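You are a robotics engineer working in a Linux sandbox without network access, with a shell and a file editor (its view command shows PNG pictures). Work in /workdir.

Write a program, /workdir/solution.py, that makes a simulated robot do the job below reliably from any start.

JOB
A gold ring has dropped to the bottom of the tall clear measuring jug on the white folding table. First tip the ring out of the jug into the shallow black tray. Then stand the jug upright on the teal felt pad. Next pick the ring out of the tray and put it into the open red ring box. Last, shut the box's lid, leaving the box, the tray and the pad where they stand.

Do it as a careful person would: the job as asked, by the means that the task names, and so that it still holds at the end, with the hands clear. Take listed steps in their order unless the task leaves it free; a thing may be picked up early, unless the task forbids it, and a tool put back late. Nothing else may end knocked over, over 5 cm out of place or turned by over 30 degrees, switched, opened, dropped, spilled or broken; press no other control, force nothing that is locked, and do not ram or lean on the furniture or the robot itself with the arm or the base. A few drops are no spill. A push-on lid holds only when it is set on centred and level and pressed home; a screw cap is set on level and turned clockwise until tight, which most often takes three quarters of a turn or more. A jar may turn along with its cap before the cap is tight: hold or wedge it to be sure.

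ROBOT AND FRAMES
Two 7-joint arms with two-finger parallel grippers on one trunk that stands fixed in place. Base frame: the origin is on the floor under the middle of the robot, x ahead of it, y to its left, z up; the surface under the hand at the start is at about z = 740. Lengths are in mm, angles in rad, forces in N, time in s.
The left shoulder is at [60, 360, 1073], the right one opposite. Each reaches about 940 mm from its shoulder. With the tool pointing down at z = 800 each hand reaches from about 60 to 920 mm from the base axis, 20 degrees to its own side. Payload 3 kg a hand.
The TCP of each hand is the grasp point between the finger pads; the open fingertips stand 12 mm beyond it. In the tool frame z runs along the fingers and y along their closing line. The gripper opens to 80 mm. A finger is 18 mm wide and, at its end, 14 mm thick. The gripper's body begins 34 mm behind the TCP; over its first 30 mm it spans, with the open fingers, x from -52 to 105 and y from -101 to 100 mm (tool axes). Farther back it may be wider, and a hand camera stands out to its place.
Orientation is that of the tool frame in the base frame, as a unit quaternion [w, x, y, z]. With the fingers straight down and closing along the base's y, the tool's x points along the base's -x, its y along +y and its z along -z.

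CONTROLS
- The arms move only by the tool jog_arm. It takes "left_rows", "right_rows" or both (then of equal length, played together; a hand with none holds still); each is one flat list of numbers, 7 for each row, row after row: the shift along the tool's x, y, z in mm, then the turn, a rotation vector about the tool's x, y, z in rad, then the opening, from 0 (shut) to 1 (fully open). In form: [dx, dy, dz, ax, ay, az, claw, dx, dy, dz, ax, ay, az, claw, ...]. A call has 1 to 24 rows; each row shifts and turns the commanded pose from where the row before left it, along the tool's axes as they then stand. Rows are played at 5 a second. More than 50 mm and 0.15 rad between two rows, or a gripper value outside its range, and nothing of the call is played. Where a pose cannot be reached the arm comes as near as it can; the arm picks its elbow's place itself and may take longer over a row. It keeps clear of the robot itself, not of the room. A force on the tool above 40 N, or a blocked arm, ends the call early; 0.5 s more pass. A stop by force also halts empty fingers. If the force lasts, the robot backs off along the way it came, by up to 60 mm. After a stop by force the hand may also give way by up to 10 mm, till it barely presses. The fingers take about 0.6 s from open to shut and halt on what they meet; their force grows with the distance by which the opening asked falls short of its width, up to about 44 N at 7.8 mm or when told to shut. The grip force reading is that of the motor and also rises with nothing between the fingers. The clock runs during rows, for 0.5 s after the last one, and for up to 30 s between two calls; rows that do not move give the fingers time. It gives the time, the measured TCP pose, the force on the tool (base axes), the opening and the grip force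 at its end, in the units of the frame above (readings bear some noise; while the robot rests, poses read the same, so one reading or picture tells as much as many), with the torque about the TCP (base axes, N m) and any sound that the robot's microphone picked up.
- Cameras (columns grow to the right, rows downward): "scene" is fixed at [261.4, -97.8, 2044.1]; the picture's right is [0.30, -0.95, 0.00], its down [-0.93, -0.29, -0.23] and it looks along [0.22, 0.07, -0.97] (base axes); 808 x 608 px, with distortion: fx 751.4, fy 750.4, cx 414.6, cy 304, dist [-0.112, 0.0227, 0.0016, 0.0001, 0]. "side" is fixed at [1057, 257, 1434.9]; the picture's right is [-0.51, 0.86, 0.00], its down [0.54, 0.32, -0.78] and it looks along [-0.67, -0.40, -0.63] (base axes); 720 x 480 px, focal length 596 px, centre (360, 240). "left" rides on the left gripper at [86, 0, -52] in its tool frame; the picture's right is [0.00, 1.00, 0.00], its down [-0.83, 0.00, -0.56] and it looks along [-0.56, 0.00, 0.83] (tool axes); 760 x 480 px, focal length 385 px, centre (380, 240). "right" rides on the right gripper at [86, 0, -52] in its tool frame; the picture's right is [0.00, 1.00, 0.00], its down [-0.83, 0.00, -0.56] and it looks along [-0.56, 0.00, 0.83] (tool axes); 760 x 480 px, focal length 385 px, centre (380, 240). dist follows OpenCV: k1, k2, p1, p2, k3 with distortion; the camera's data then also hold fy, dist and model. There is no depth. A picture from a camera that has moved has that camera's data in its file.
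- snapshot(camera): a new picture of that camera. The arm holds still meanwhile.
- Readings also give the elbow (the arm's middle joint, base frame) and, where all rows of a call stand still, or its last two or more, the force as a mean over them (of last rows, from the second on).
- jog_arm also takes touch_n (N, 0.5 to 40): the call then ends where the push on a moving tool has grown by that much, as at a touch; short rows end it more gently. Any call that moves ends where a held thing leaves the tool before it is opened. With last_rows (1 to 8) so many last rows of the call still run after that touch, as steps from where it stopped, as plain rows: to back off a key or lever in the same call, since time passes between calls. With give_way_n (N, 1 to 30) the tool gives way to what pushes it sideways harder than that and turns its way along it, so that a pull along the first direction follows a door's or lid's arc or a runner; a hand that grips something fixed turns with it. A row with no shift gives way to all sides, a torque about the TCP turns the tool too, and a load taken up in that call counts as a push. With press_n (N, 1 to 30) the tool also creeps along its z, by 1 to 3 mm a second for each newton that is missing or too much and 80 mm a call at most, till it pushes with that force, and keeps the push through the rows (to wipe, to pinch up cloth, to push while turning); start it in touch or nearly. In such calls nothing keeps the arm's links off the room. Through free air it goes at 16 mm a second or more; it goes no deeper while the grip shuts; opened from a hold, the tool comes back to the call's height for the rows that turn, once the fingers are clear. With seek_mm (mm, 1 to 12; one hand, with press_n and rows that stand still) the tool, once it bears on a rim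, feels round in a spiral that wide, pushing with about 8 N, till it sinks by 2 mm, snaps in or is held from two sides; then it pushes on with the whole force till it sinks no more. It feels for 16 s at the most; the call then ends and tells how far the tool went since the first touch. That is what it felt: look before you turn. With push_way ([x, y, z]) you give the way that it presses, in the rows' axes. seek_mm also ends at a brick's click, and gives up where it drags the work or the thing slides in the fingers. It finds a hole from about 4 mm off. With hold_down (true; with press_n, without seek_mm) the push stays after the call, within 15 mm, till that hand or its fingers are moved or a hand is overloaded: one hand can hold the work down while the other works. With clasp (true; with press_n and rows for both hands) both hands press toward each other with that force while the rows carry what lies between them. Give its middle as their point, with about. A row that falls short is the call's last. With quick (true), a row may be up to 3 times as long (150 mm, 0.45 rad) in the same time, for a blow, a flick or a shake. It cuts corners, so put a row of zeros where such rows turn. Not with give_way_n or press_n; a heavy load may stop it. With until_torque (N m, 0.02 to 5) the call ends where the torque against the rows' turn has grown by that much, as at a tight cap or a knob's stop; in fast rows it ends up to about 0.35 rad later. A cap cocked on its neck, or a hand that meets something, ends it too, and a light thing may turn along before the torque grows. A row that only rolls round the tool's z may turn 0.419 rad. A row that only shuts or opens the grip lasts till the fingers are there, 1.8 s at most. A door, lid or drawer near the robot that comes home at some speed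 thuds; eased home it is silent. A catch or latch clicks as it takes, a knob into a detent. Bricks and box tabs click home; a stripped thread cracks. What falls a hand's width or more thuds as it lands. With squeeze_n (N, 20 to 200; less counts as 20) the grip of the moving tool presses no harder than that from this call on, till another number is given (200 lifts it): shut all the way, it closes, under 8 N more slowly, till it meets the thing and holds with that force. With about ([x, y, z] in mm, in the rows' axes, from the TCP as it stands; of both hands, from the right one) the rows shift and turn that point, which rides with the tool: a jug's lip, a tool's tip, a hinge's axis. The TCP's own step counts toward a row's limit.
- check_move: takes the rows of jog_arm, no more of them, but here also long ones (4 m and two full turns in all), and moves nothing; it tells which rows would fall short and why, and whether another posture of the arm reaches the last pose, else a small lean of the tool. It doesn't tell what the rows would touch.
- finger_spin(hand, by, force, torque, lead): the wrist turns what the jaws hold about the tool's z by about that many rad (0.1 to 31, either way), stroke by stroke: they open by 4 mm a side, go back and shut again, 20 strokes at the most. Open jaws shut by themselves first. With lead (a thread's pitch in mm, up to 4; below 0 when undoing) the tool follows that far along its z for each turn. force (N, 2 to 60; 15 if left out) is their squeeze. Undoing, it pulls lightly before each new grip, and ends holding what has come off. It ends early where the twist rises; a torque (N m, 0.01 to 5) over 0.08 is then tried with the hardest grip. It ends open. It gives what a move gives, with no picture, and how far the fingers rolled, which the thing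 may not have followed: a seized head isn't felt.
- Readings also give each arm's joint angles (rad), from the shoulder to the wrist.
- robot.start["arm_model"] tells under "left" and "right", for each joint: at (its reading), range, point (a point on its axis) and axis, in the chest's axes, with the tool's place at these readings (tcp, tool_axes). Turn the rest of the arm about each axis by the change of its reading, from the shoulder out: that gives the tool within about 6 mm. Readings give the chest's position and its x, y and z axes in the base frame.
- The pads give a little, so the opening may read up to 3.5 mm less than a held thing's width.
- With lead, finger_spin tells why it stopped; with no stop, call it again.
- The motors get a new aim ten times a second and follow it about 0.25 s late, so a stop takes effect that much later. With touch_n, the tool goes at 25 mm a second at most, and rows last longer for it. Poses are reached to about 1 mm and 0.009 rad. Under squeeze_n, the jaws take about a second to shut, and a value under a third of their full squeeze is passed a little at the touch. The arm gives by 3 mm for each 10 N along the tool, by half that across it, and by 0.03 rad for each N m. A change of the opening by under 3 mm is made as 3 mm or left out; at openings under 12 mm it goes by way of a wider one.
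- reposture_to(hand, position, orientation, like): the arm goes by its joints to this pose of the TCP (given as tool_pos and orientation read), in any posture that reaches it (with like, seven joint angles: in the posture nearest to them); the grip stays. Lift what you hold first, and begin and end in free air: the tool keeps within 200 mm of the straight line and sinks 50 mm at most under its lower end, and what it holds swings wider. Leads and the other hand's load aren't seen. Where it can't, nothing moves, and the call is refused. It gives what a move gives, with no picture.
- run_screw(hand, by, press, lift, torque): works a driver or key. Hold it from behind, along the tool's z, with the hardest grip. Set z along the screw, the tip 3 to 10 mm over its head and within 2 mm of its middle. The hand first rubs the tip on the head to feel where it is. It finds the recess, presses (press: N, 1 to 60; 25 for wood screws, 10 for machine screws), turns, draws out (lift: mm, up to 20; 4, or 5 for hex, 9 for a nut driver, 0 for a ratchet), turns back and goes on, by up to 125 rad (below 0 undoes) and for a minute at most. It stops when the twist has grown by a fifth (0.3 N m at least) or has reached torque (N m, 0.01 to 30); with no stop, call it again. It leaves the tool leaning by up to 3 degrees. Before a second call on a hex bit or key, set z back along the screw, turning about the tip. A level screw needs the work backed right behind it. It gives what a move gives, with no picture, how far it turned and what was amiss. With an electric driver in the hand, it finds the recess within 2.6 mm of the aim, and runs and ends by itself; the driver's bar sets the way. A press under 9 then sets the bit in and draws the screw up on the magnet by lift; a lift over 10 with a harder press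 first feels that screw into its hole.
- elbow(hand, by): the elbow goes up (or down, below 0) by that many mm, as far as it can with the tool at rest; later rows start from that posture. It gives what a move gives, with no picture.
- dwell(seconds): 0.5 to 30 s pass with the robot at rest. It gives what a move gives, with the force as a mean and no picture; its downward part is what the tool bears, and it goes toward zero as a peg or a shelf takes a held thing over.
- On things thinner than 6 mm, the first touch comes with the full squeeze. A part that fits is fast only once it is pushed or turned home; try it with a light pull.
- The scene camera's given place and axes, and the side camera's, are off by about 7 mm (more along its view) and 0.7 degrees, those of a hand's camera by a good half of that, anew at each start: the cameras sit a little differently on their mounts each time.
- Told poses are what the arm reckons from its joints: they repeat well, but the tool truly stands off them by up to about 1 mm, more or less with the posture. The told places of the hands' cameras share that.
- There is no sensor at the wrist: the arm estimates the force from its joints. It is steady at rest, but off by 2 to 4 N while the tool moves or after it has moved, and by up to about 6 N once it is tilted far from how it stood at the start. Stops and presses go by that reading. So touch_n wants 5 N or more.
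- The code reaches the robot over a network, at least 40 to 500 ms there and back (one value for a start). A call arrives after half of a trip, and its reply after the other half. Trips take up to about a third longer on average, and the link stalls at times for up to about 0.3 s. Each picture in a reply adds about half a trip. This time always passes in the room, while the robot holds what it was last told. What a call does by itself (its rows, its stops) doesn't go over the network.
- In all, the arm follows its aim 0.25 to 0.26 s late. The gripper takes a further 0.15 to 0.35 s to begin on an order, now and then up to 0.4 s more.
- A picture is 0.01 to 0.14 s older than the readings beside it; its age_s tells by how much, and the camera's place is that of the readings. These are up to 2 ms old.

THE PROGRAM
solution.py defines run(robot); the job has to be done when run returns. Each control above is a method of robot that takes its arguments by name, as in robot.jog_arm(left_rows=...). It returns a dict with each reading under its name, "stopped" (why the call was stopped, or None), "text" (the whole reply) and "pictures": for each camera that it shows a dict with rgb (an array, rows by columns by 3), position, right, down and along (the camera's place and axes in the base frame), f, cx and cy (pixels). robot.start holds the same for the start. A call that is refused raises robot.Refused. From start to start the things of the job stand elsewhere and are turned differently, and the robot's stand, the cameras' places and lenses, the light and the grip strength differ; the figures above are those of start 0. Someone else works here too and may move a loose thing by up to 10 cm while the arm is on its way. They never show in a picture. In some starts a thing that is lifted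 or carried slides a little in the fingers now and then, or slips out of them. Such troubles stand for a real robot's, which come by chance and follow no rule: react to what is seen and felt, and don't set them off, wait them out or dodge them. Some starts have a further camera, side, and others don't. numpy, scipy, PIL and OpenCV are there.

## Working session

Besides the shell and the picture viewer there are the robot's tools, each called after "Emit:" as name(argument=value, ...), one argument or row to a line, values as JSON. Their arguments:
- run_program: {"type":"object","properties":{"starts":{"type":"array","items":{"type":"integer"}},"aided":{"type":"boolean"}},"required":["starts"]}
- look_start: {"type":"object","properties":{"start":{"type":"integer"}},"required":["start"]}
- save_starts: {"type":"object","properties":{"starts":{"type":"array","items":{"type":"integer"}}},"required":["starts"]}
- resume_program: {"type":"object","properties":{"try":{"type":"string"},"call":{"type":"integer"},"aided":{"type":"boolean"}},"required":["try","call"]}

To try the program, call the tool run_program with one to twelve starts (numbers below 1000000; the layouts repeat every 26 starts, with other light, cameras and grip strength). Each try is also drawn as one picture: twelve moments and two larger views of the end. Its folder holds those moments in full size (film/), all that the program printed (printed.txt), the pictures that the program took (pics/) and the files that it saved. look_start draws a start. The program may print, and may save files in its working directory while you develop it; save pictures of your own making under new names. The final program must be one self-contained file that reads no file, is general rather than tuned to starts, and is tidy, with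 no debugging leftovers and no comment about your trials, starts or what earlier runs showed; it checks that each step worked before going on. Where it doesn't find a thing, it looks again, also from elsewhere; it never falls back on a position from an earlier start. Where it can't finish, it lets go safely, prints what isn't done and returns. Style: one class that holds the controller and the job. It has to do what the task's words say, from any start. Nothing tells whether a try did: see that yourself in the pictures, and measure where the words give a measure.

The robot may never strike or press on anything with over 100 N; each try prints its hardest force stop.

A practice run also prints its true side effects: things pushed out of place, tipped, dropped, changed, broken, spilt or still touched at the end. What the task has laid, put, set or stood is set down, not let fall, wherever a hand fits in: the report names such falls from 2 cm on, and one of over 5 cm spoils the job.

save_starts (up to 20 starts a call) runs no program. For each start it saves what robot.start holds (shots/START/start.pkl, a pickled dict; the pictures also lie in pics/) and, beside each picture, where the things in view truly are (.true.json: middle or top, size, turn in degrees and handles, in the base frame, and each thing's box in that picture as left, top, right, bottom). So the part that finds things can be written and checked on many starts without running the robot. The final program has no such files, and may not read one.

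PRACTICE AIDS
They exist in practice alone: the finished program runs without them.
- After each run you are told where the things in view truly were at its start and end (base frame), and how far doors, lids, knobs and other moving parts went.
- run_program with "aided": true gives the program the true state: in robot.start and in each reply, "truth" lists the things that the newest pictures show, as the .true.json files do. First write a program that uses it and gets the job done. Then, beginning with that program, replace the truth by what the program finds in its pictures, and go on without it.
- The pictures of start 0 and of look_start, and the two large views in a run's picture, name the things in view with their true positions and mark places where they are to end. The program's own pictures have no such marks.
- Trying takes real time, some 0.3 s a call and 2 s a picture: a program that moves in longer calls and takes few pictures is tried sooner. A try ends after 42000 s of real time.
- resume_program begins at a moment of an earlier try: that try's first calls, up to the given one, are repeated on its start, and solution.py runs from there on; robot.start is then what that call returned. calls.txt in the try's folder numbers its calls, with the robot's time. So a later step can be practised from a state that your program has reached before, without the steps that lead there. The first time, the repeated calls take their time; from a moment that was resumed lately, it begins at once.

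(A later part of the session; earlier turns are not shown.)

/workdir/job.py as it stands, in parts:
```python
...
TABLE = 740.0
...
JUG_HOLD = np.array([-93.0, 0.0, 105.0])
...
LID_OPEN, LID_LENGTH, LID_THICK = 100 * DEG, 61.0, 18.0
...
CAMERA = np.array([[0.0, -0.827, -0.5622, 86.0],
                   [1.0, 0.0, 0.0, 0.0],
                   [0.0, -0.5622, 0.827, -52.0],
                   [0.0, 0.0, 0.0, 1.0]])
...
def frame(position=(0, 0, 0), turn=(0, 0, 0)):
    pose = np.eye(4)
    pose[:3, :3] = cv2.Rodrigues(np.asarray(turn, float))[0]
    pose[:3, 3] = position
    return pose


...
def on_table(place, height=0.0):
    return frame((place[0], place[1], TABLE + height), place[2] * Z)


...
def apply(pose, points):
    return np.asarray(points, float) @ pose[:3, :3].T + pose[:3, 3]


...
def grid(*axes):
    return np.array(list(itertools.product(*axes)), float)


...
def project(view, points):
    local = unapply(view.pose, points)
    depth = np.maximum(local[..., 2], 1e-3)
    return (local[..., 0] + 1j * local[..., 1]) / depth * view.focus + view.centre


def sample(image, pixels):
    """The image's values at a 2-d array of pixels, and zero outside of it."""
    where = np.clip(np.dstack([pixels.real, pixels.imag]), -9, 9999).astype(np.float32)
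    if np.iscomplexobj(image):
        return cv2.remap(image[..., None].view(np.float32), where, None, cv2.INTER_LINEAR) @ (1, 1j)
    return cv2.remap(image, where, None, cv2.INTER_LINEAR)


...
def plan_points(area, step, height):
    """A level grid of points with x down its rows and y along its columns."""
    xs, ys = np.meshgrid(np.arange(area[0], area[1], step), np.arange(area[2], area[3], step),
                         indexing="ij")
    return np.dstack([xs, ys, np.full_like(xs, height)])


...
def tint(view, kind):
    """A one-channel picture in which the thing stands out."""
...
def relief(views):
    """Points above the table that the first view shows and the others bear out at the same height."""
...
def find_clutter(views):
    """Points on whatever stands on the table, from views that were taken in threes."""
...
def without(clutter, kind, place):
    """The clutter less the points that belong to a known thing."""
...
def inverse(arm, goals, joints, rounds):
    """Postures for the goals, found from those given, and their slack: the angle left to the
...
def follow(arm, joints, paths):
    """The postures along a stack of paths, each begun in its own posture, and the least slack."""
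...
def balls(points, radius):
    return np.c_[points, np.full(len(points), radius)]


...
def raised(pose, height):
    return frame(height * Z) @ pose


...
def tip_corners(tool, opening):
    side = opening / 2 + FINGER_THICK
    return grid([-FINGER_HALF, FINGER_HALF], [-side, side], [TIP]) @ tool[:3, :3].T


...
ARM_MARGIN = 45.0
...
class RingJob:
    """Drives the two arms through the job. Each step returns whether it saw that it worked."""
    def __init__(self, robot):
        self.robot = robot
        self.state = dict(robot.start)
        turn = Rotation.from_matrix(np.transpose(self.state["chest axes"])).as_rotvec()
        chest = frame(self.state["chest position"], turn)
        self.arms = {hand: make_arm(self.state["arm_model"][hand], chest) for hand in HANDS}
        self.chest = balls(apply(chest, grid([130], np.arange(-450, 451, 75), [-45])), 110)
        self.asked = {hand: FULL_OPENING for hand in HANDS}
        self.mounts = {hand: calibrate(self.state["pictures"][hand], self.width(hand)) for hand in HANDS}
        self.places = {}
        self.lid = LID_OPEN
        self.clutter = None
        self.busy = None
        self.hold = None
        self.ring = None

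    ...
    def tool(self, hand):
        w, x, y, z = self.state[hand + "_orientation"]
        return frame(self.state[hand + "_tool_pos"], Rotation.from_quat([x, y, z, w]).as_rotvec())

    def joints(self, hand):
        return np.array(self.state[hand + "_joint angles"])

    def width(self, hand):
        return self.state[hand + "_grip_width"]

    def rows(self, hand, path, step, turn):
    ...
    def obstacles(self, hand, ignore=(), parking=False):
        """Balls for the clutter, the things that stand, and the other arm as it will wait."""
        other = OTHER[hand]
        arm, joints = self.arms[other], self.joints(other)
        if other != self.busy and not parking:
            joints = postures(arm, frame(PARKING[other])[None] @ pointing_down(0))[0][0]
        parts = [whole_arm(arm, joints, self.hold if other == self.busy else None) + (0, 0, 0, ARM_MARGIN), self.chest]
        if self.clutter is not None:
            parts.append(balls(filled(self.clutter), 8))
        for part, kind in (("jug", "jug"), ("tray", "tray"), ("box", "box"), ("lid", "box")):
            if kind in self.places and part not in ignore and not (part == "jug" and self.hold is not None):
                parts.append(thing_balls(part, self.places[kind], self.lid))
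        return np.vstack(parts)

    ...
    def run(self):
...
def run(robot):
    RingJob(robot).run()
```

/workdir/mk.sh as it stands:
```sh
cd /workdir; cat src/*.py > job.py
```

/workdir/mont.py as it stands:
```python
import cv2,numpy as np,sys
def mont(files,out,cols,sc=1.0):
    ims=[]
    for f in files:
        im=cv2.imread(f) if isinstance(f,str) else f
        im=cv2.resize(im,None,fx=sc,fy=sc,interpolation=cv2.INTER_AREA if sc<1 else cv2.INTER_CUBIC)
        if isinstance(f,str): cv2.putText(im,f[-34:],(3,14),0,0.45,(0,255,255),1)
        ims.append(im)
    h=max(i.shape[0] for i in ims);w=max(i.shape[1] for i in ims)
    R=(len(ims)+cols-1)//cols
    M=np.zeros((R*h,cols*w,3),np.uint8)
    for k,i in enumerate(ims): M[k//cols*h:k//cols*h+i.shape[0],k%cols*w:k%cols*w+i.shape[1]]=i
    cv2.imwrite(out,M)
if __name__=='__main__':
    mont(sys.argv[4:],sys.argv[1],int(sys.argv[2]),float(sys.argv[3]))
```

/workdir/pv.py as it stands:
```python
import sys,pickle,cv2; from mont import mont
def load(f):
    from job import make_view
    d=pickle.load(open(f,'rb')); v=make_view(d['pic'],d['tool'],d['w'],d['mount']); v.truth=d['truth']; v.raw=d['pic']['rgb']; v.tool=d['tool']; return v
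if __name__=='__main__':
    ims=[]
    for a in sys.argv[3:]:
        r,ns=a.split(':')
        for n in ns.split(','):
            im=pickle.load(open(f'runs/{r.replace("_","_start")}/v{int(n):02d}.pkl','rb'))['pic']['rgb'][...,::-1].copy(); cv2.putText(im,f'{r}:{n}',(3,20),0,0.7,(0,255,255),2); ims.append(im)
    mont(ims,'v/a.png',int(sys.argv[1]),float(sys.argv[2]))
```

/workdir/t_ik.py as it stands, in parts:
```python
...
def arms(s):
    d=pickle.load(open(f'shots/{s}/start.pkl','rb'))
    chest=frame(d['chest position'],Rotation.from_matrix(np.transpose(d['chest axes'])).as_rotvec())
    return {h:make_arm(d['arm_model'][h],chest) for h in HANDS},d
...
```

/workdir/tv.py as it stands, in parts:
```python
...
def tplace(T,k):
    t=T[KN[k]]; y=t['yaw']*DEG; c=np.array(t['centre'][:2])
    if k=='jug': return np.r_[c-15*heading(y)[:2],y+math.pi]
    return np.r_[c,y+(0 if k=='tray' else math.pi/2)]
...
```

Emit:
run_program(
  starts=[40,41,42,43,44,45],
  aided=true,
)

```text
start 40: the program ran to its end; ended at 38 s after 31 calls; force stops 0; side effects: none; picture: runs/015_start40/film.png
truly, at the start (base frame, mm): measuring jug middle [630.0, 115.0, 800.0], turned -90.0 degrees; parts tray middle [559.0, -199.0, 752.0], turned 145.0 degrees; felt sleeve middle [495.0, 100.0, 743.0], turned -90.0 degrees; ring middle [627.0, 130.0, 748.0], turned -90.0 degrees; ring box middle [815.0, 30.0, 754.0], turned 6.0 degrees; ring box lid middle [810.0, 75.0, 798.0], turned to 100.0 degrees (shut 0.0, open 100.0); suede bag middle [906.0, -141.0, 879.0], turned -150.0 degrees; round bag middle [880.0, -286.0, 829.0], turned -80.0 degrees; polishing cloth middle [755.0, -413.0, 741.0], its own corners [[683.0, -213.0, 741.0], [700.0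, -610.0, 742.0], [818.0, -611.0, 741.0], [801.0, -214.0, 741.0]], 100% lying open
truly, at the end (base frame, mm): measuring jug middle [630.0, 115.0, 800.0], turned -90.0 degrees; parts tray middle [559.0, -199.0, 752.0], turned 145.0 degrees; felt sleeve middle [495.0, 100.0, 743.0], turned -90.0 degrees; ring middle [627.0, 130.0, 748.0], turned -90.0 degrees; ring box middle [815.0, 30.0, 754.0], turned 6.0 degrees; ring box lid middle [810.0, 75.0, 798.0], turned to 100.0 degrees (shut 0.0, open 100.0)
truly, parts that move: ring box lid turns from 0 (shut) to 100 (open) degrees: 100 at the start, 100 to 100 on the way, 100 at the end
EXC RuntimeError('there is no clear way to take the jug')

start 41: the program ran to its end; ended at 39 s after 30 calls; force stops 0; side effects: none; picture: runs/015_start41/film.png
truly, at the start (base frame, mm): measuring jug middle [630.0, 165.0, 800.0], turned -90.0 degrees; parts tray middle [510.0, -150.0, 752.0], turned -114.0 degrees; felt sleeve middle [495.0, 150.0, 743.0], turned -90.0 degrees; ring middle [627.0, 180.0, 748.0], turned -90.0 degrees; ring box middle [790.0, 104.0, 754.0], turned 166.0 degrees; ring box lid middle [779.0, 60.0, 798.0], turned to 100.0 degrees (shut 0.0, open 100.0)
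truly, at the end (base frame, mm): measuring jug middle [630.0, 165.0, 800.0], turned -90.0 degrees; parts tray middle [510.0, -150.0, 752.0], turned -114.0 degrees; felt sleeve middle [495.0, 150.0, 743.0], turned -90.0 degrees; ring middle [627.0, 180.0, 748.0], turned -90.0 degrees; ring box middle [790.0, 104.0, 754.0], turned 166.0 degrees; ring box lid middle [779.0, 60.0, 798.0], turned to 100.0 degrees (shut 0.0, open 100.0)
truly, parts that move: ring box lid turns from 0 (shut) to 100 (open) degrees: 100 at the start, 100 to 100 on the way, 100 at the end
EXC RuntimeError('there is no clear way to take the jug')

start 42: the program ran to its end; ended at 43 s after 30 calls; force stops 0; side effects: none; picture: runs/015_start42/film.png
truly, at the start (base frame, mm): measuring jug middle [430.0, 115.0, 800.0], turned -90.0 degrees; parts tray middle [314.0, -87.0, 752.0], turned 160.0 degrees; felt sleeve middle [286.0, 127.0, 743.0], turned 12.0 degrees; ring middle [427.0, 130.0, 748.0], turned -90.0 degrees; ring box middle [703.0, 79.0, 754.0], turned 88.0 degrees; ring box lid middle [658.0, 80.0, 798.0], turned to 100.0 degrees (shut 0.0, open 100.0); suede bag middle [706.0, -141.0, 879.0], turned -150.0 degrees; foundation bottle cap middle [700.0, 5.0, 828.0], turned -90.0 degrees; round bag middle [680.0, -285.0, 829.0], turned -80.0 degrees; perfume bottle cap middle [820.0, -12.0, 827.0], turned -80.0 degrees; foundation bottle middle [700.0, 5.0, 787.0], turned -90.0 degrees; perfume bottle middle [820.0, -12.0, 785.0], turned -80.0 degrees; cream pot cap middle [880.0, -75.0, 782.0], turned -90.0 degrees; felt bag middle [885.0, -315.0, 862.0], turned -90.0 degrees; cream pot middle [880.0, -75.0, 762.0], turned -90.0 degrees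; powder compact lid middle [839.0, 80.0, 755.0], turned to -0.0 degrees (shut 0.0, open 115.0)
truly, at the end (base frame, mm): measuring jug middle [430.0, 115.0, 800.0], turned -90.0 degrees; parts tray middle [314.0, -87.0, 752.0], turned 160.0 degrees; felt sleeve middle [286.0, 127.0, 743.0], turned 12.0 degrees; ring middle [427.0, 130.0, 748.0], turned -90.0 degrees; ring box middle [703.0, 79.0, 754.0], turned 88.0 degrees; ring box lid middle [658.0, 80.0, 798.0], turned to 100.0 degrees (shut 0.0, open 100.0); suede bag middle [706.0, -141.0, 879.0], turned -150.0 degrees
truly, parts that move: ring box lid turns from 0 (shut) to 100 (open) degrees: 100 at the start, 100 to 100 on the way, 100 at the end; powder compact lid turns from 0 (shut) to 115 (open) degrees: -0 at the start, -0 to -0 on the way, -0 at the end
EXC RuntimeError('there is no clear way to take the jug')

start 43: the program ran to its end; ended at 38 s after 30 calls; force stops 0; side effects: none; picture: runs/015_start43/film.png
truly, at the start (base frame, mm): measuring jug middle [630.0, 65.0, 800.0], turned -90.0 degrees; parts tray middle [556.0, -303.0, 752.0], turned -89.0 degrees; felt sleeve middle [495.0, 50.0, 743.0], turned -90.0 degrees; ring middle [627.0, 80.0, 748.0], turned -90.0 degrees; ring box middle [716.0, -160.0, 754.0], turned 3.0 degrees; ring box lid middle [713.0, -115.0, 798.0], turned to 100.0 degrees (shut 0.0, open 100.0); open wax tin middle [820.0, 115.0, 747.0], turned -90.0 degrees
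truly, at the end (base frame, mm): measuring jug middle [630.0, 65.0, 800.0], turned -90.0 degrees; parts tray middle [556.0, -303.0, 752.0], turned -89.0 degrees; felt sleeve middle [495.0, 50.0, 743.0], turned -90.0 degrees; ring middle [627.0, 80.0, 748.0], turned -90.0 degrees; ring box middle [716.0, -160.0, 754.0], turned 3.0 degrees; ring box lid middle [713.0, -115.0, 798.0], turned to 100.0 degrees (shut 0.0, open 100.0)
truly, parts that move: ring box lid turns from 0 (shut) to 100 (open) degrees: 100 at the start, 100 to 100 on the way, 100 at the end
EXC RuntimeError('there is no clear way to take the jug')

start 44: the program ran to its end; ended at 42 s after 31 calls; force stops 0; side effects: none; picture: runs/015_start44/film.png
truly, at the start (base frame, mm): measuring jug middle [630.0, 165.0, 800.0], turned -90.0 degrees; parts tray middle [531.0, -112.0, 752.0], turned 22.0 degrees; felt sleeve middle [495.0, 150.0, 743.0], turned -90.0 degrees; ring middle [627.0, 180.0, 748.0], turned -90.0 degrees; ring box middle [699.0, -43.0, 754.0], turned -94.0 degrees; ring box lid middle [744.0, -46.0, 798.0], turned to 100.0 degrees (shut 0.0, open 100.0)
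truly, at the end (base frame, mm): measuring jug middle [630.0, 165.0, 800.0], turned -90.0 degrees; parts tray middle [531.0, -112.0, 752.0], turned 22.0 degrees; felt sleeve middle [495.0, 150.0, 743.0], turned -90.0 degrees; ring middle [627.0, 180.0, 748.0], turned -90.0 degrees; ring box middle [699.0, -43.0, 754.0], turned -94.0 degrees; ring box lid middle [744.0, -46.0, 798.0], turned to 100.0 degrees (shut 0.0, open 100.0)
truly, parts that move: ring box lid turns from 0 (shut) to 100 (open) degrees: 100 at the start, 100 to 100 on the way, 100 at the end
EXC RuntimeError('there is no clear way to take the jug')

start 45: the program ran to its end; ended at 39 s after 31 calls; force stops 0; side effects: none; picture: runs/015_start45/film.png
truly, at the start (base frame, mm): measuring jug middle [580.0, 165.0, 800.0], turned -90.0 degrees; parts tray middle [531.0, -278.0, 752.0], turned 84.0 degrees; felt sleeve middle [445.0, 150.0, 743.0], turned -90.0 degrees; ring middle [577.0, 180.0, 748.0], turned -90.0 degrees; ring box middle [510.0, -35.0, 754.0], turned 146.0 degrees; ring box lid middle [485.0, -73.0, 798.0], turned to 100.0 degrees (shut 0.0, open 100.0); open wax tin middle [770.0, 215.0, 747.0], turned -90.0 degrees; round bag middle [830.0, -236.0, 829.0], turned -80.0 degrees; wax sponge middle [870.0, 225.0, 753.0]; polishing cloth middle [705.0, -363.0, 741.0], its own corners [[633.0, -163.0, 741.0], [650.0, -560.0, 742.0], [768.0, -561.0, 741.0], [751.0, -164.0, 741.0]], 100% lying open; foundation bottle cap middle [850.0, 55.0, 828.0], turned -90.0 degrees; suede bag middle [856.0, -91.0, 879.0], turned -150.0 degrees; foundation bottle middle [850.0, 55.0, 787.0], turned -90.0 degrees
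truly, at the end (base frame, mm): measuring jug middle [580.0, 165.0, 800.0], turned -90.0 degrees; parts tray middle [531.0, -278.0, 752.0], turned 84.0 degrees; felt sleeve middle [445.0, 150.0, 743.0], turned -90.0 degrees; ring middle [577.0, 180.0, 748.0], turned -90.0 degrees; ring box middle [510.0, -35.0, 754.0], turned 146.0 degrees; ring box lid middle [485.0, -73.0, 798.0], turned to 100.0 degrees (shut 0.0, open 100.0)
truly, parts that move: ring box lid turns from 0 (shut) to 100 (open) degrees: 100 at the start, 100 to 100 on the way, 100 at the end
EXC RuntimeError('there is no clear way to take the jug')
```

```bash
cd /workdir && python3 - <<'E'
p='src/f_job.py'; s=open(p).read()
s=s.replace('''        self.chest = balls(apply(chest, grid([130], np.arange(-450, 451, 75), [-45])), 110)
''','')
s=s.replace('''+ (0, 0, 0, ARM_MARGIN), self.chest]''','''+ (0, 0, 0, ARM_MARGIN)]''')
open(p,'w').write(s)
E
sh mk.sh; cat kin.py | head -20; python3 - <<'E'
import sys; sys.path.insert(0,'/workdir')
import pv,tv,pickle
from job import *
out=[]
for r in ['015_start42','015_start45','015_start40','015_start43']:
    vs=[pv.load(f'runs/{r}/v{n:02d}.pkl') for n in range(2,11)]
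    c=find_clutter(vs); T=vs[-1].truth
    for k in tv.KN: c=without(c,k,tv.tplace(T,k))
    j=np.r_[T['measuring jug']['centre'][:2],0]; out.append(c-j); print(r,len(c))
pickle.dump(out,open('clutter.pkl','wb'))
E
```

```text
from devlib import *
import glob,sys
Z=np.array([0,0,1.])
def truth(s):
    T={}
    for f in glob.glob(f'shots/{s}/pics/*.true.json'):
        for t in json.load(open(f))['things']: T[t['name']]=t
    return T
def grasp(al,flip):
    z=np.array([-np.sin(al),0,-np.cos(al)]); x=np.array([-np.cos(al),0,np.sin(al)])*(-1 if flip else 1)
    return np.array([93,0,105.]),np.c_[x,np.cross(z,x),z]
def best_ik(A,p,R):
    best=None
    for q7 in(-2.6,-0.8,1.0):
      for q3 in (0,):
        q,ok=A.ik(p,R,[0.3,0.4,q3,1.8,0,1.0,q7],80)
        if ok and (best is None or marg(A,q)>marg(A,best)): best=q
    return best
def marg(A,q): return min((q-A.lim[:,0]).min(),(A.lim[:,1]-q).min(),q[3]-0.45)
def follow(A,q,poses):
015_start42 1156
015_start45 1041
015_start40 1015
015_start43 974
```

```bash
cd /workdir && cat > sim.py <<'E'
"""offline kinematic mock: python3 sim.py 0 1 2 ... (checks planning only)"""
import sys,pickle,json,glob,time,traceback,numpy as np,job,tv
from job import *
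CL=pickle.load(open('clutter.pkl','rb'))
def truth(s):
    T={}
    for f in glob.glob(f'shots/{s}/pics/*.true.json'):
        for t in json.load(open(f))['things']: T[t['name']]=t
    return T
class Refused(Exception): pass
def play(s,edit=None):
    st=pickle.load(open(f'shots/{s}/start.pkl','rb')); T=truth(s); W={k:tv.tplace(T,k) for k in tv.KN}
    if edit: edit(W)
    W['lid']=LID_OPEN; W['ring']=None; out=[]
    class R:
        start=st
        def check_move(s,**k): return dict(text='every row is in reach')
        def dwell(s,**k): return {}
        def snapshot(s,camera): return dict(pictures={camera:None})
        def put(s,h,q,P):
            x,y,z,w=Rotation.from_matrix(P[:3,:3]).as_quat()
            return {h+'_tool_pos':P[:3,3],h+'_orientation':[w,x,y,z],h+'_joint angles':q,'stopped':None}
        def reposture_to(s,hand,position,orientation,like):
            P=frame(position,Rotation.from_quat(np.roll(orientation,-1)).as_rotvec()); q,sl=inverse(J.arms[hand],P[None],np.array([like]),10)
            if sl[0]<0: out.append('REFUSED'); raise Refused()
            return s.put(hand,q[0],P)
        def jog_arm(s,touch_n=None,**k):
            h=next(x[:-5] for x in k if x.endswith('_rows')); rows=np.reshape(k[h+'_rows'],(-1,7)); P=J.tool(h); path=[P]
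            assert len(rows)<=24 and np.linalg.norm(rows[:,:3],axis=1).max()<=50 and np.linalg.norm(rows[:,3:6],axis=1).max()<=.15
            for r in rows: P=P@frame(r[:3],r[3:6]); path.append(P)
            tr,sl=follow(J.arms[h],J.joints(h)[None],np.array(path)[None])
            if sl[0]<0: out.append(f'short{P[:3,3].round()}')
            r=s.put(h,tr[0,-1],P); w=rows[-1,6]*80; held=W.get('held')
            if held and held[0]==h:
                if held[1]=='jug':
                    j=P@np.linalg.inv(held[2]); W['jug']=np.r_[j[:2,3],math.atan2(j[1,0],j[0,0])]
                    if min((p@np.linalg.inv(held[2]))[2,2] for p in path)<0: W['ring']=np.r_[W['tray'][:2]+(5,8),748]
                else: W['ring']=np.r_[apply(P,10*Z)[:2],756 if np.linalg.norm(P[:2,3]-W['box'][:2])<40 else 748]
                if w>23: W['held']=None
                else: w=22
            elif w==0:
                if np.linalg.norm(apply(on_table(W['jug']),JUG_HOLD)-P[:3,3])<5: W['held']=(h,'jug',np.linalg.inv(on_table(W['jug']))@P); w=22
                elif W['ring'] is not None and np.linalg.norm(W['ring']-P[:3,3])<18: W['held']=(h,'ring'); w=22
                elif touch_n and np.linalg.norm(P[:2,3]-W['box'][:2])<30 and P[2,3]<800:
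                    W['lid']=0; r=s.put(h,tr[0,-1],raised(P,786-apply(P,tip_corners(np.eye(4),0))[:,2].min())); r['stopped']='touch'
            r[h+'_grip_width']=w; return r
    R.Refused=Refused
    job.calibrate=lambda *a:CAMERA
    job.make_view=lambda p,t,w,m:SimpleNamespace(pose=t@m,free=np.ones((480,760),np.float32),focus=385.,centre=380+240j)
    job.find_thing=lambda v,k,*a:(0.8,W[k].copy())
    job.refine=lambda v,k,st,lid,*a:(0.8-(abs(lid-W['lid']) if k=='box' else 0),W[k].copy())
    job.find_rings=lambda v,*a:[] if W['ring'] is None else [job.Ring(W['ring'].copy(),None,0.9)] if hasattr(job,'Ring') else [W['ring'].copy()]
    job.find_clutter=lambda v:np.round((CL[s%4]+np.r_[T['measuring jug']['centre'][:2],0])/12)*12
    class M(RingJob):
        def best(s,p,w):
            r=RingJob.best(s,p,w); out.append(f"{w.split()[0]}:{r.hand[0]}{r.gap:.0f}"); return r
        def reachable(s,p,w):
            r=RingJob.reachable(s,p,w); out.append(f"{w.split()[0]}:{r.gap:.0f}"); return r
        def look(s,*a,**k):
            v=RingJob.look(s,*a,**k)
            if v is None: out.append('nolook')
            return v
    J=M(R()); t=time.time()
    try: J.run()
    except Exception as e: out.append(traceback.format_exc()[-500:] if not isinstance(e,RuntimeError) else repr(e))
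    print(s,*out,f'{time.time()-t:.0f}s',flush=True)
if __name__=='__main__':
    for s in map(int,sys.argv[1:]): play(s)
E
(OMP_NUM_THREADS=1 python3 sim.py $(seq 0 12) > v/s1.txt 2>&1 & OMP_NUM_THREADS=1 python3 sim.py $(seq 13 25) > v/s2.txt 2>&1; wait); cat v/s1.txt v/s2.txt | cut -c1-250
```

```text
0 take:l37 nolook nolook nolook nolook tip:37 bring:45 pick:r27 bring:r21 shut:r26 13s
1 take:r39 tip:39 bring:50 pick:r27 bring:r9 shut:r50 10s
2 RuntimeError('there is no clear way to take the jug') 1s
3 take:r27 tip:50 bring:50 pick:l28 bring:l20 shut:r35 12s
4 take:r29 tip:38 bring:50 pick:r27 bring:r31 shut:r38 9s
5 take:r37 tip:47 bring:40 pick:r27 bring:r33 shut:l31 14s
6 RuntimeError('there is no clear way to take the jug') 1s
7 take:r35 tip:35 bring:45 pick:r16 bring:r32 shut:r27 14s
8 take:r29 tip:37 bring:47 pick:l28 bring:l17 shut:l27 9s
9 take:r27 tip:30 bring:50 short[528. 174. 904.] short[500. 141. 990.] pick:r28 bring:r12 shut:r29 13s
10 RuntimeError('there is no clear way to take the jug') 1s
11 take:r37 tip:37 bring:50 pick:r27 bring:r7 shut:r17 12s
12 take:r36 tip:47 bring:50 pick:l28 bring:l26 shut:r43 10s
13 take:r27 tip:27 bring:42 pick:r27 bring:r31 shut:l50 9s
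14 RuntimeError('there is no clear way to take the jug') 1s
15 take:r31 tip:50 bring:50 pick:l28 bring:l13 shut:l43 10s
16 take:r30 tip:39 bring:44 RuntimeError('there is no clear way to pick up the ring') 6s
17 take:r29 tip:30 bring:42 pick:r28 bring:r17 shut:r27 13s
18 RuntimeError('there is no clear way to take the jug') 1s
19 take:r37 tip:50 bring:40 pick:r27 bring:r9 shut:r50 10s
20 take:r35 tip:48 bring:50 pick:l11 short[ 583. -302.  761.] short[ 583. -302.  761.] short[ 583. -302.  816.] bring:l10 shut:l32 8s
21 take:r40 tip:42 bring:43 pick:r9 bring:r17 shut:l33 10s
22 RuntimeError('there is no clear way to take the jug') 2s
23 take:r40 tip:48 bring:50 pick:l8 bring:l33 shut:l50 9s
24 take:r30 tip:38 bring:48 pick:r26 bring:r20 shut:r46 13s
25 take:r35 tip:50 bring:43 pick:l10 bring:l32 shut:r37 13s
```

```bash
cd /workdir && python3 - <<'E'
import pickle,numpy as np
CL=pickle.load(open('clutter.pkl','rb'))
for c in CL:
    m=c[:,0]<180; print(c[m].astype(int).tolist()[:40])
E
python3 pv.py 3 0.55 015_40:2,3,4,5,6,7,8,9,10
```

```text
[[-10, -271, 768], [-10, 125, 780], [2, 125, 780], [14, -211, 768], [14, -199, 768], [146, -235, 780], [146, -235, 792], [158, -235, 780], [158, -235, 792], [158, -223, 780], [158, -223, 792]]
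[[-136, -501, 768], [-136, -489, 768], [-136, -477, 768], [-136, -465, 768], [-124, -381, 768], [-124, -369, 768], [-124, -189, 780], [-124, -189, 792], [-100, -153, 768], [-76, -297, 756], [-64, -297, 756], [-64, -297, 768], [-52, -297, 756], [-28, -165, 756], [-28, -165, 768], [32, -489, 768], [32, -477, 756], [32, -477, 768], [32, -465, 756], [32, -465, 768], [32, -453, 768], [32, -441, 756], [32, -441, 768], [140, -237, 768], [140, -237, 780], [152, -273, 780], [152, -261, 768], [152, -261, 780], [152, -249, 768], [152, -249, 780], [152, -237, 768], [152, -237, 780], [152, -237, 792], [152, -225, 768], [164, -261, 768], [164, -261, 780], [164, -249, 780], [164, -237, 780], [164, -237, 792], [164, -225, 768]]
[[-174, -247, 768], [-150, -211, 768], [-138, -367, 768], [-138, -199, 768], [-126, -379, 768], [-114, -391, 768], [-54, 5, 888], [30, 137, 780], [42, -295, 768], [42, 125, 780], [42, 137, 780], [54, -295, 768], [150, -271, 768], [150, -259, 768], [150, -247, 768], [150, -247, 780], [150, -235, 768], [150, -235, 780], [150, -223, 780], [162, -271, 768], [162, -259, 768], [162, -247, 768], [162, -247, 780], [162, -235, 768], [162, -235, 780], [162, -223, 768], [162, -223, 780], [174, -271, 768], [174, -259, 840], [174, -247, 840], [174, -247, 852], [174, -235, 840], [174, -223, 768], [174, -199, 768]]
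[[-102, -233, 756], [-102, -221, 756], [-90, -233, 756], [-90, -221, 756], [-78, -233, 756], [-78, -233, 768], [-78, -221, 756], [-78, -221, 780], [-66, -233, 756], [-66, -233, 768], [-66, -233, 780], [-66, -221, 756], [-66, -221, 768], [-66, -221, 780], [-66, -221, 792], [-54, -245, 756], [-54, -245, 768], [-54, -233, 756], [-54, -233, 768], [-54, -233, 780], [-54, -221, 780], [-42, -245, 756], [-42, -233, 756], [-42, -233, 768], [6, -365, 756], [6, -365, 768], [6, -353, 756], [6, -353, 768], [6, -341, 756], [6, -341, 768], [6, -329, 756], [6, -329, 780], [6, -317, 756], [6, -317, 780], [6, -305, 756], [6, -293, 756], [6, -281, 756], [6, -269, 756], [18, -437, 756], [18, -425, 756]]
```

View /workdir/v/a.png

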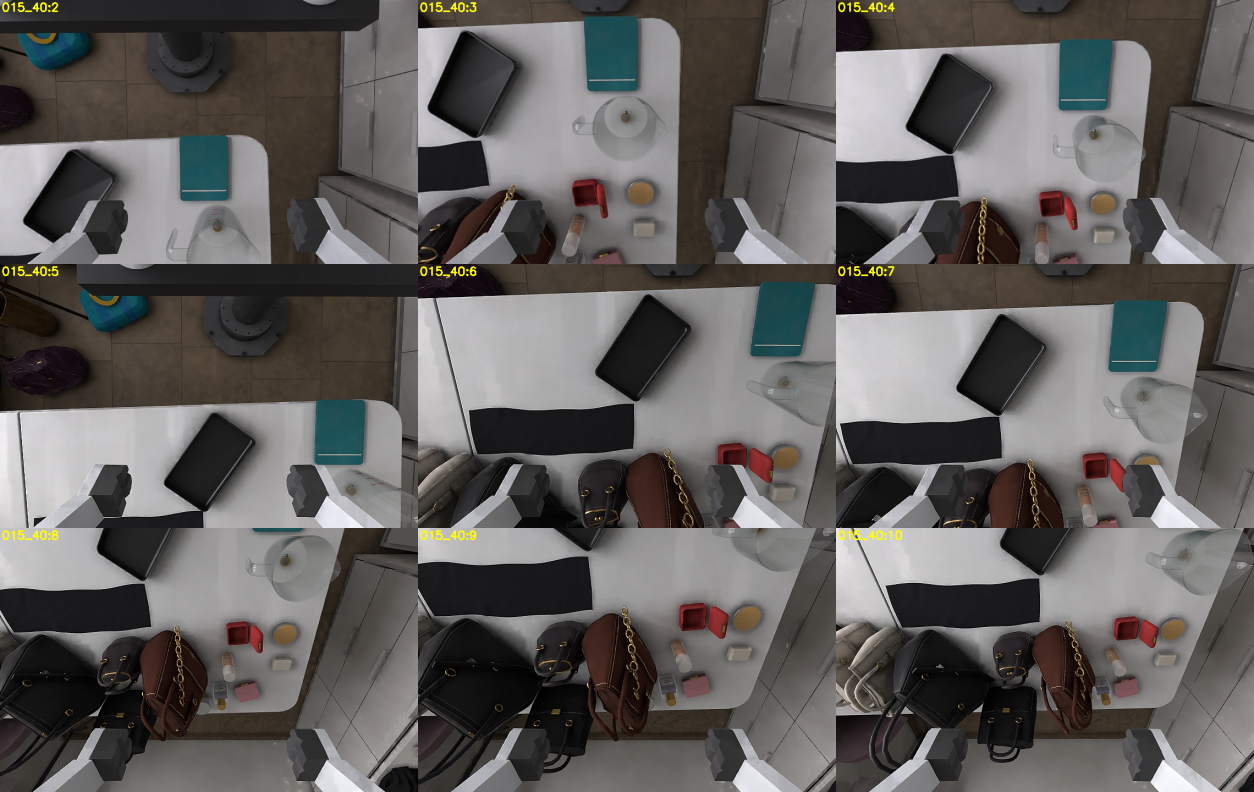

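```bash
cd /workdir && cat > tc2.py <<'E'
import sys,glob,os,pickle,pv,tv
from job import *
def clouds(r):
    f=f'{r}/clouds.pkl'
    if not os.path.exists(f):
        vs=[pv.load(f'{r}/v{n:02d}.pkl') for n in range(2,11)]
        pickle.dump(([relief(g[i:]+g[:i]) for g in zip(vs[::3],vs[1::3],vs[2::3]) for i in range(3)],vs[-1].truth),open(f,'wb'))
    return pickle.load(open(f,'rb'))
def fc(clouds,low,votes_n,dens):
    points=np.vstack(clouds); points=points[points[:,2]>TABLE+low]
    votes=sum(cKDTree(c).query_ball_point(points,10,return_length=True)>=3 for c in clouds)
    p=np.unique(np.round(points[votes>=votes_n]/12),axis=0)*12
    return p[cKDTree(p).query_ball_point(p,40,return_length=True)>=dens]
if __name__=='__main__':
  for r in sorted(glob.glob('runs/01[2-9]_*')+glob.glob('runs/02*')):
    if not os.path.exists(r+'/v10.pkl'): continue
    C,T=clouds(r); j=np.r_[T['measuring jug']['centre'][:2],0]; out=[]
    for par in((20,2,0),(45,2,0),(45,2,5),(45,3,0),(45,3,4)):
        c=fc(C,*par)
        for k in tv.KN: c=without(c,k,tv.tplace(T,k))
        c=c-j; ph=c[(c[:,0]<130)&(c[:,1]>-520)]
        b=c[np.hypot(c[:,0]-270,c[:,1]+110)<25]; g=c[np.hypot(c[:,0]-276,c[:,1]+256)<110]
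        out.append(f'ph{len(ph):3d}/{ph[:,2].max() if len(ph) else 0:3.0f} b{len(b):2d}/{b[:,2].max() if len(b) else 0:3.0f} g{len(g)}/{g[:,2].max():.0f}')
    print(r[5:].ljust(12),*out,sep=' | ')
E
python3 tc2.py
```

```text
012_start1   | ph 19/792 b37/852 g286/1020 | ph  2/792 b33/852 g278/1020 | ph  0/  0 b33/852 g278/1020 | ph  0/  0 b24/852 g224/1020 | ph  0/  0 b24/852 g224/1020
012_start8   | ph 25/792 b24/852 g296/1020 | ph  2/792 b24/852 g280/1020 | ph  0/  0 b24/852 g278/1020 | ph  2/792 b20/852 g227/1020 | ph  2/792 b20/852 g227/1020
014_start1   | ph 21/792 b42/852 g288/1020 | ph  4/792 b31/852 g250/1020 | ph  0/  0 b31/852 g250/1020 | ph  0/  0 b26/852 g217/1020 | ph  0/  0 b26/852 g215/1020
014_start8   | ph 19/792 b25/852 g274/1020 | ph  2/792 b25/852 g266/1020 | ph  0/  0 b25/852 g263/1020 | ph  0/  0 b24/852 g223/1020 | ph  0/  0 b24/852 g223/1020
015_start40  | ph 12/888 b47/852 g259/1020 | ph  1/888 b47/852 g235/1020 | ph  0/  0 b47/852 g233/1020 | ph  0/  0 b40/852 g201/1020 | ph  0/  0 b40/852 g201/1020
015_start41  | ph  2/768 b40/852 g262/1020 | ph  0/  0 b37/852 g249/1020 | ph  0/  0 b37/852 g248/1020 | ph  0/  0 b22/852 g203/1020 | ph  0/  0 b22/852 g203/1020
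015_start42  | ph  5/780 b34/852 g185/1020 | ph  2/780 b34/852 g173/1020 | ph  0/  0 b34/852 g173/1020 | ph  0/  0 b28/852 g144/1020 | ph  0/  0 b28/852 g142/1020
015_start43  | ph 48/792 b49/852 g254/1020 | ph  1/792 b45/852 g242/1020 | ph  0/  0 b45/852 g238/1020 | ph  0/  0 b37/852 g220/1020 | ph  0/  0 b37/852 g216/1020
015_start44  | ph 24/792 b52/852 g280/1068 | ph  2/792 b46/852 g244/1068 | ph  0/  0 b46/852 g240/1020 | ph  2/792 b45/852 g202/1068 | ph  0/  0 b45/852 g202/1068
015_start45  | ph 23/792 b45/852 g218/1020 | ph  1/792 b43/852 g208/1020 | ph  0/  0 b43/852 g206/1020 | ph  0/  0 b42/852 g150/1020 | ph  0/  0 b42/852 g150/1020
```

```bash
cd /workdir && cat > tr.py <<'E'
import sys,glob,pv,tv
from job import *
from mont import mont
ims=[]
for a in sys.argv[1:]:
    r,ns=a.split(':')
    for n in ns.split(','):
        v=pv.load(f'runs/{r.replace("_","_start")}/v{int(n):02d}.pkl'); c=np.array(v.truth['ring']['centre'])
        plan=plan_points(np.repeat(c[:2],2)+28*np.array([-1,1,-1,1]),0.35,c[2]); px=project(v,plan)
        rgb=sample(v.rgb,px); r_,g,b=np.moveaxis(cv2.GaussianBlur(v.rgb,(0,0),.6),2,0)
        t1=sample(tint(v,'ring'),px); t2=sample(np.minimum(r_-b,2*(g-b))/(r_+0.08),px)
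        im=np.vstack([np.clip(rgb,0,1)[...,::-1]**.6*255]+[np.dstack([np.clip(t,0,1)*255]*3) for t in(t1/.15,t2/.5)]).astype(np.uint8).copy()
        cv2.putText(im,f'{r}:{n}',(3,12),0,0.45,(0,255,255),1); ims.append(im)
mont(ims,'v/a.png',10,1.0)
E
python3 tr.py 014_8:14,17,18,20,21 014_1:14,16,17,19,15
```

```text
(no output)
```

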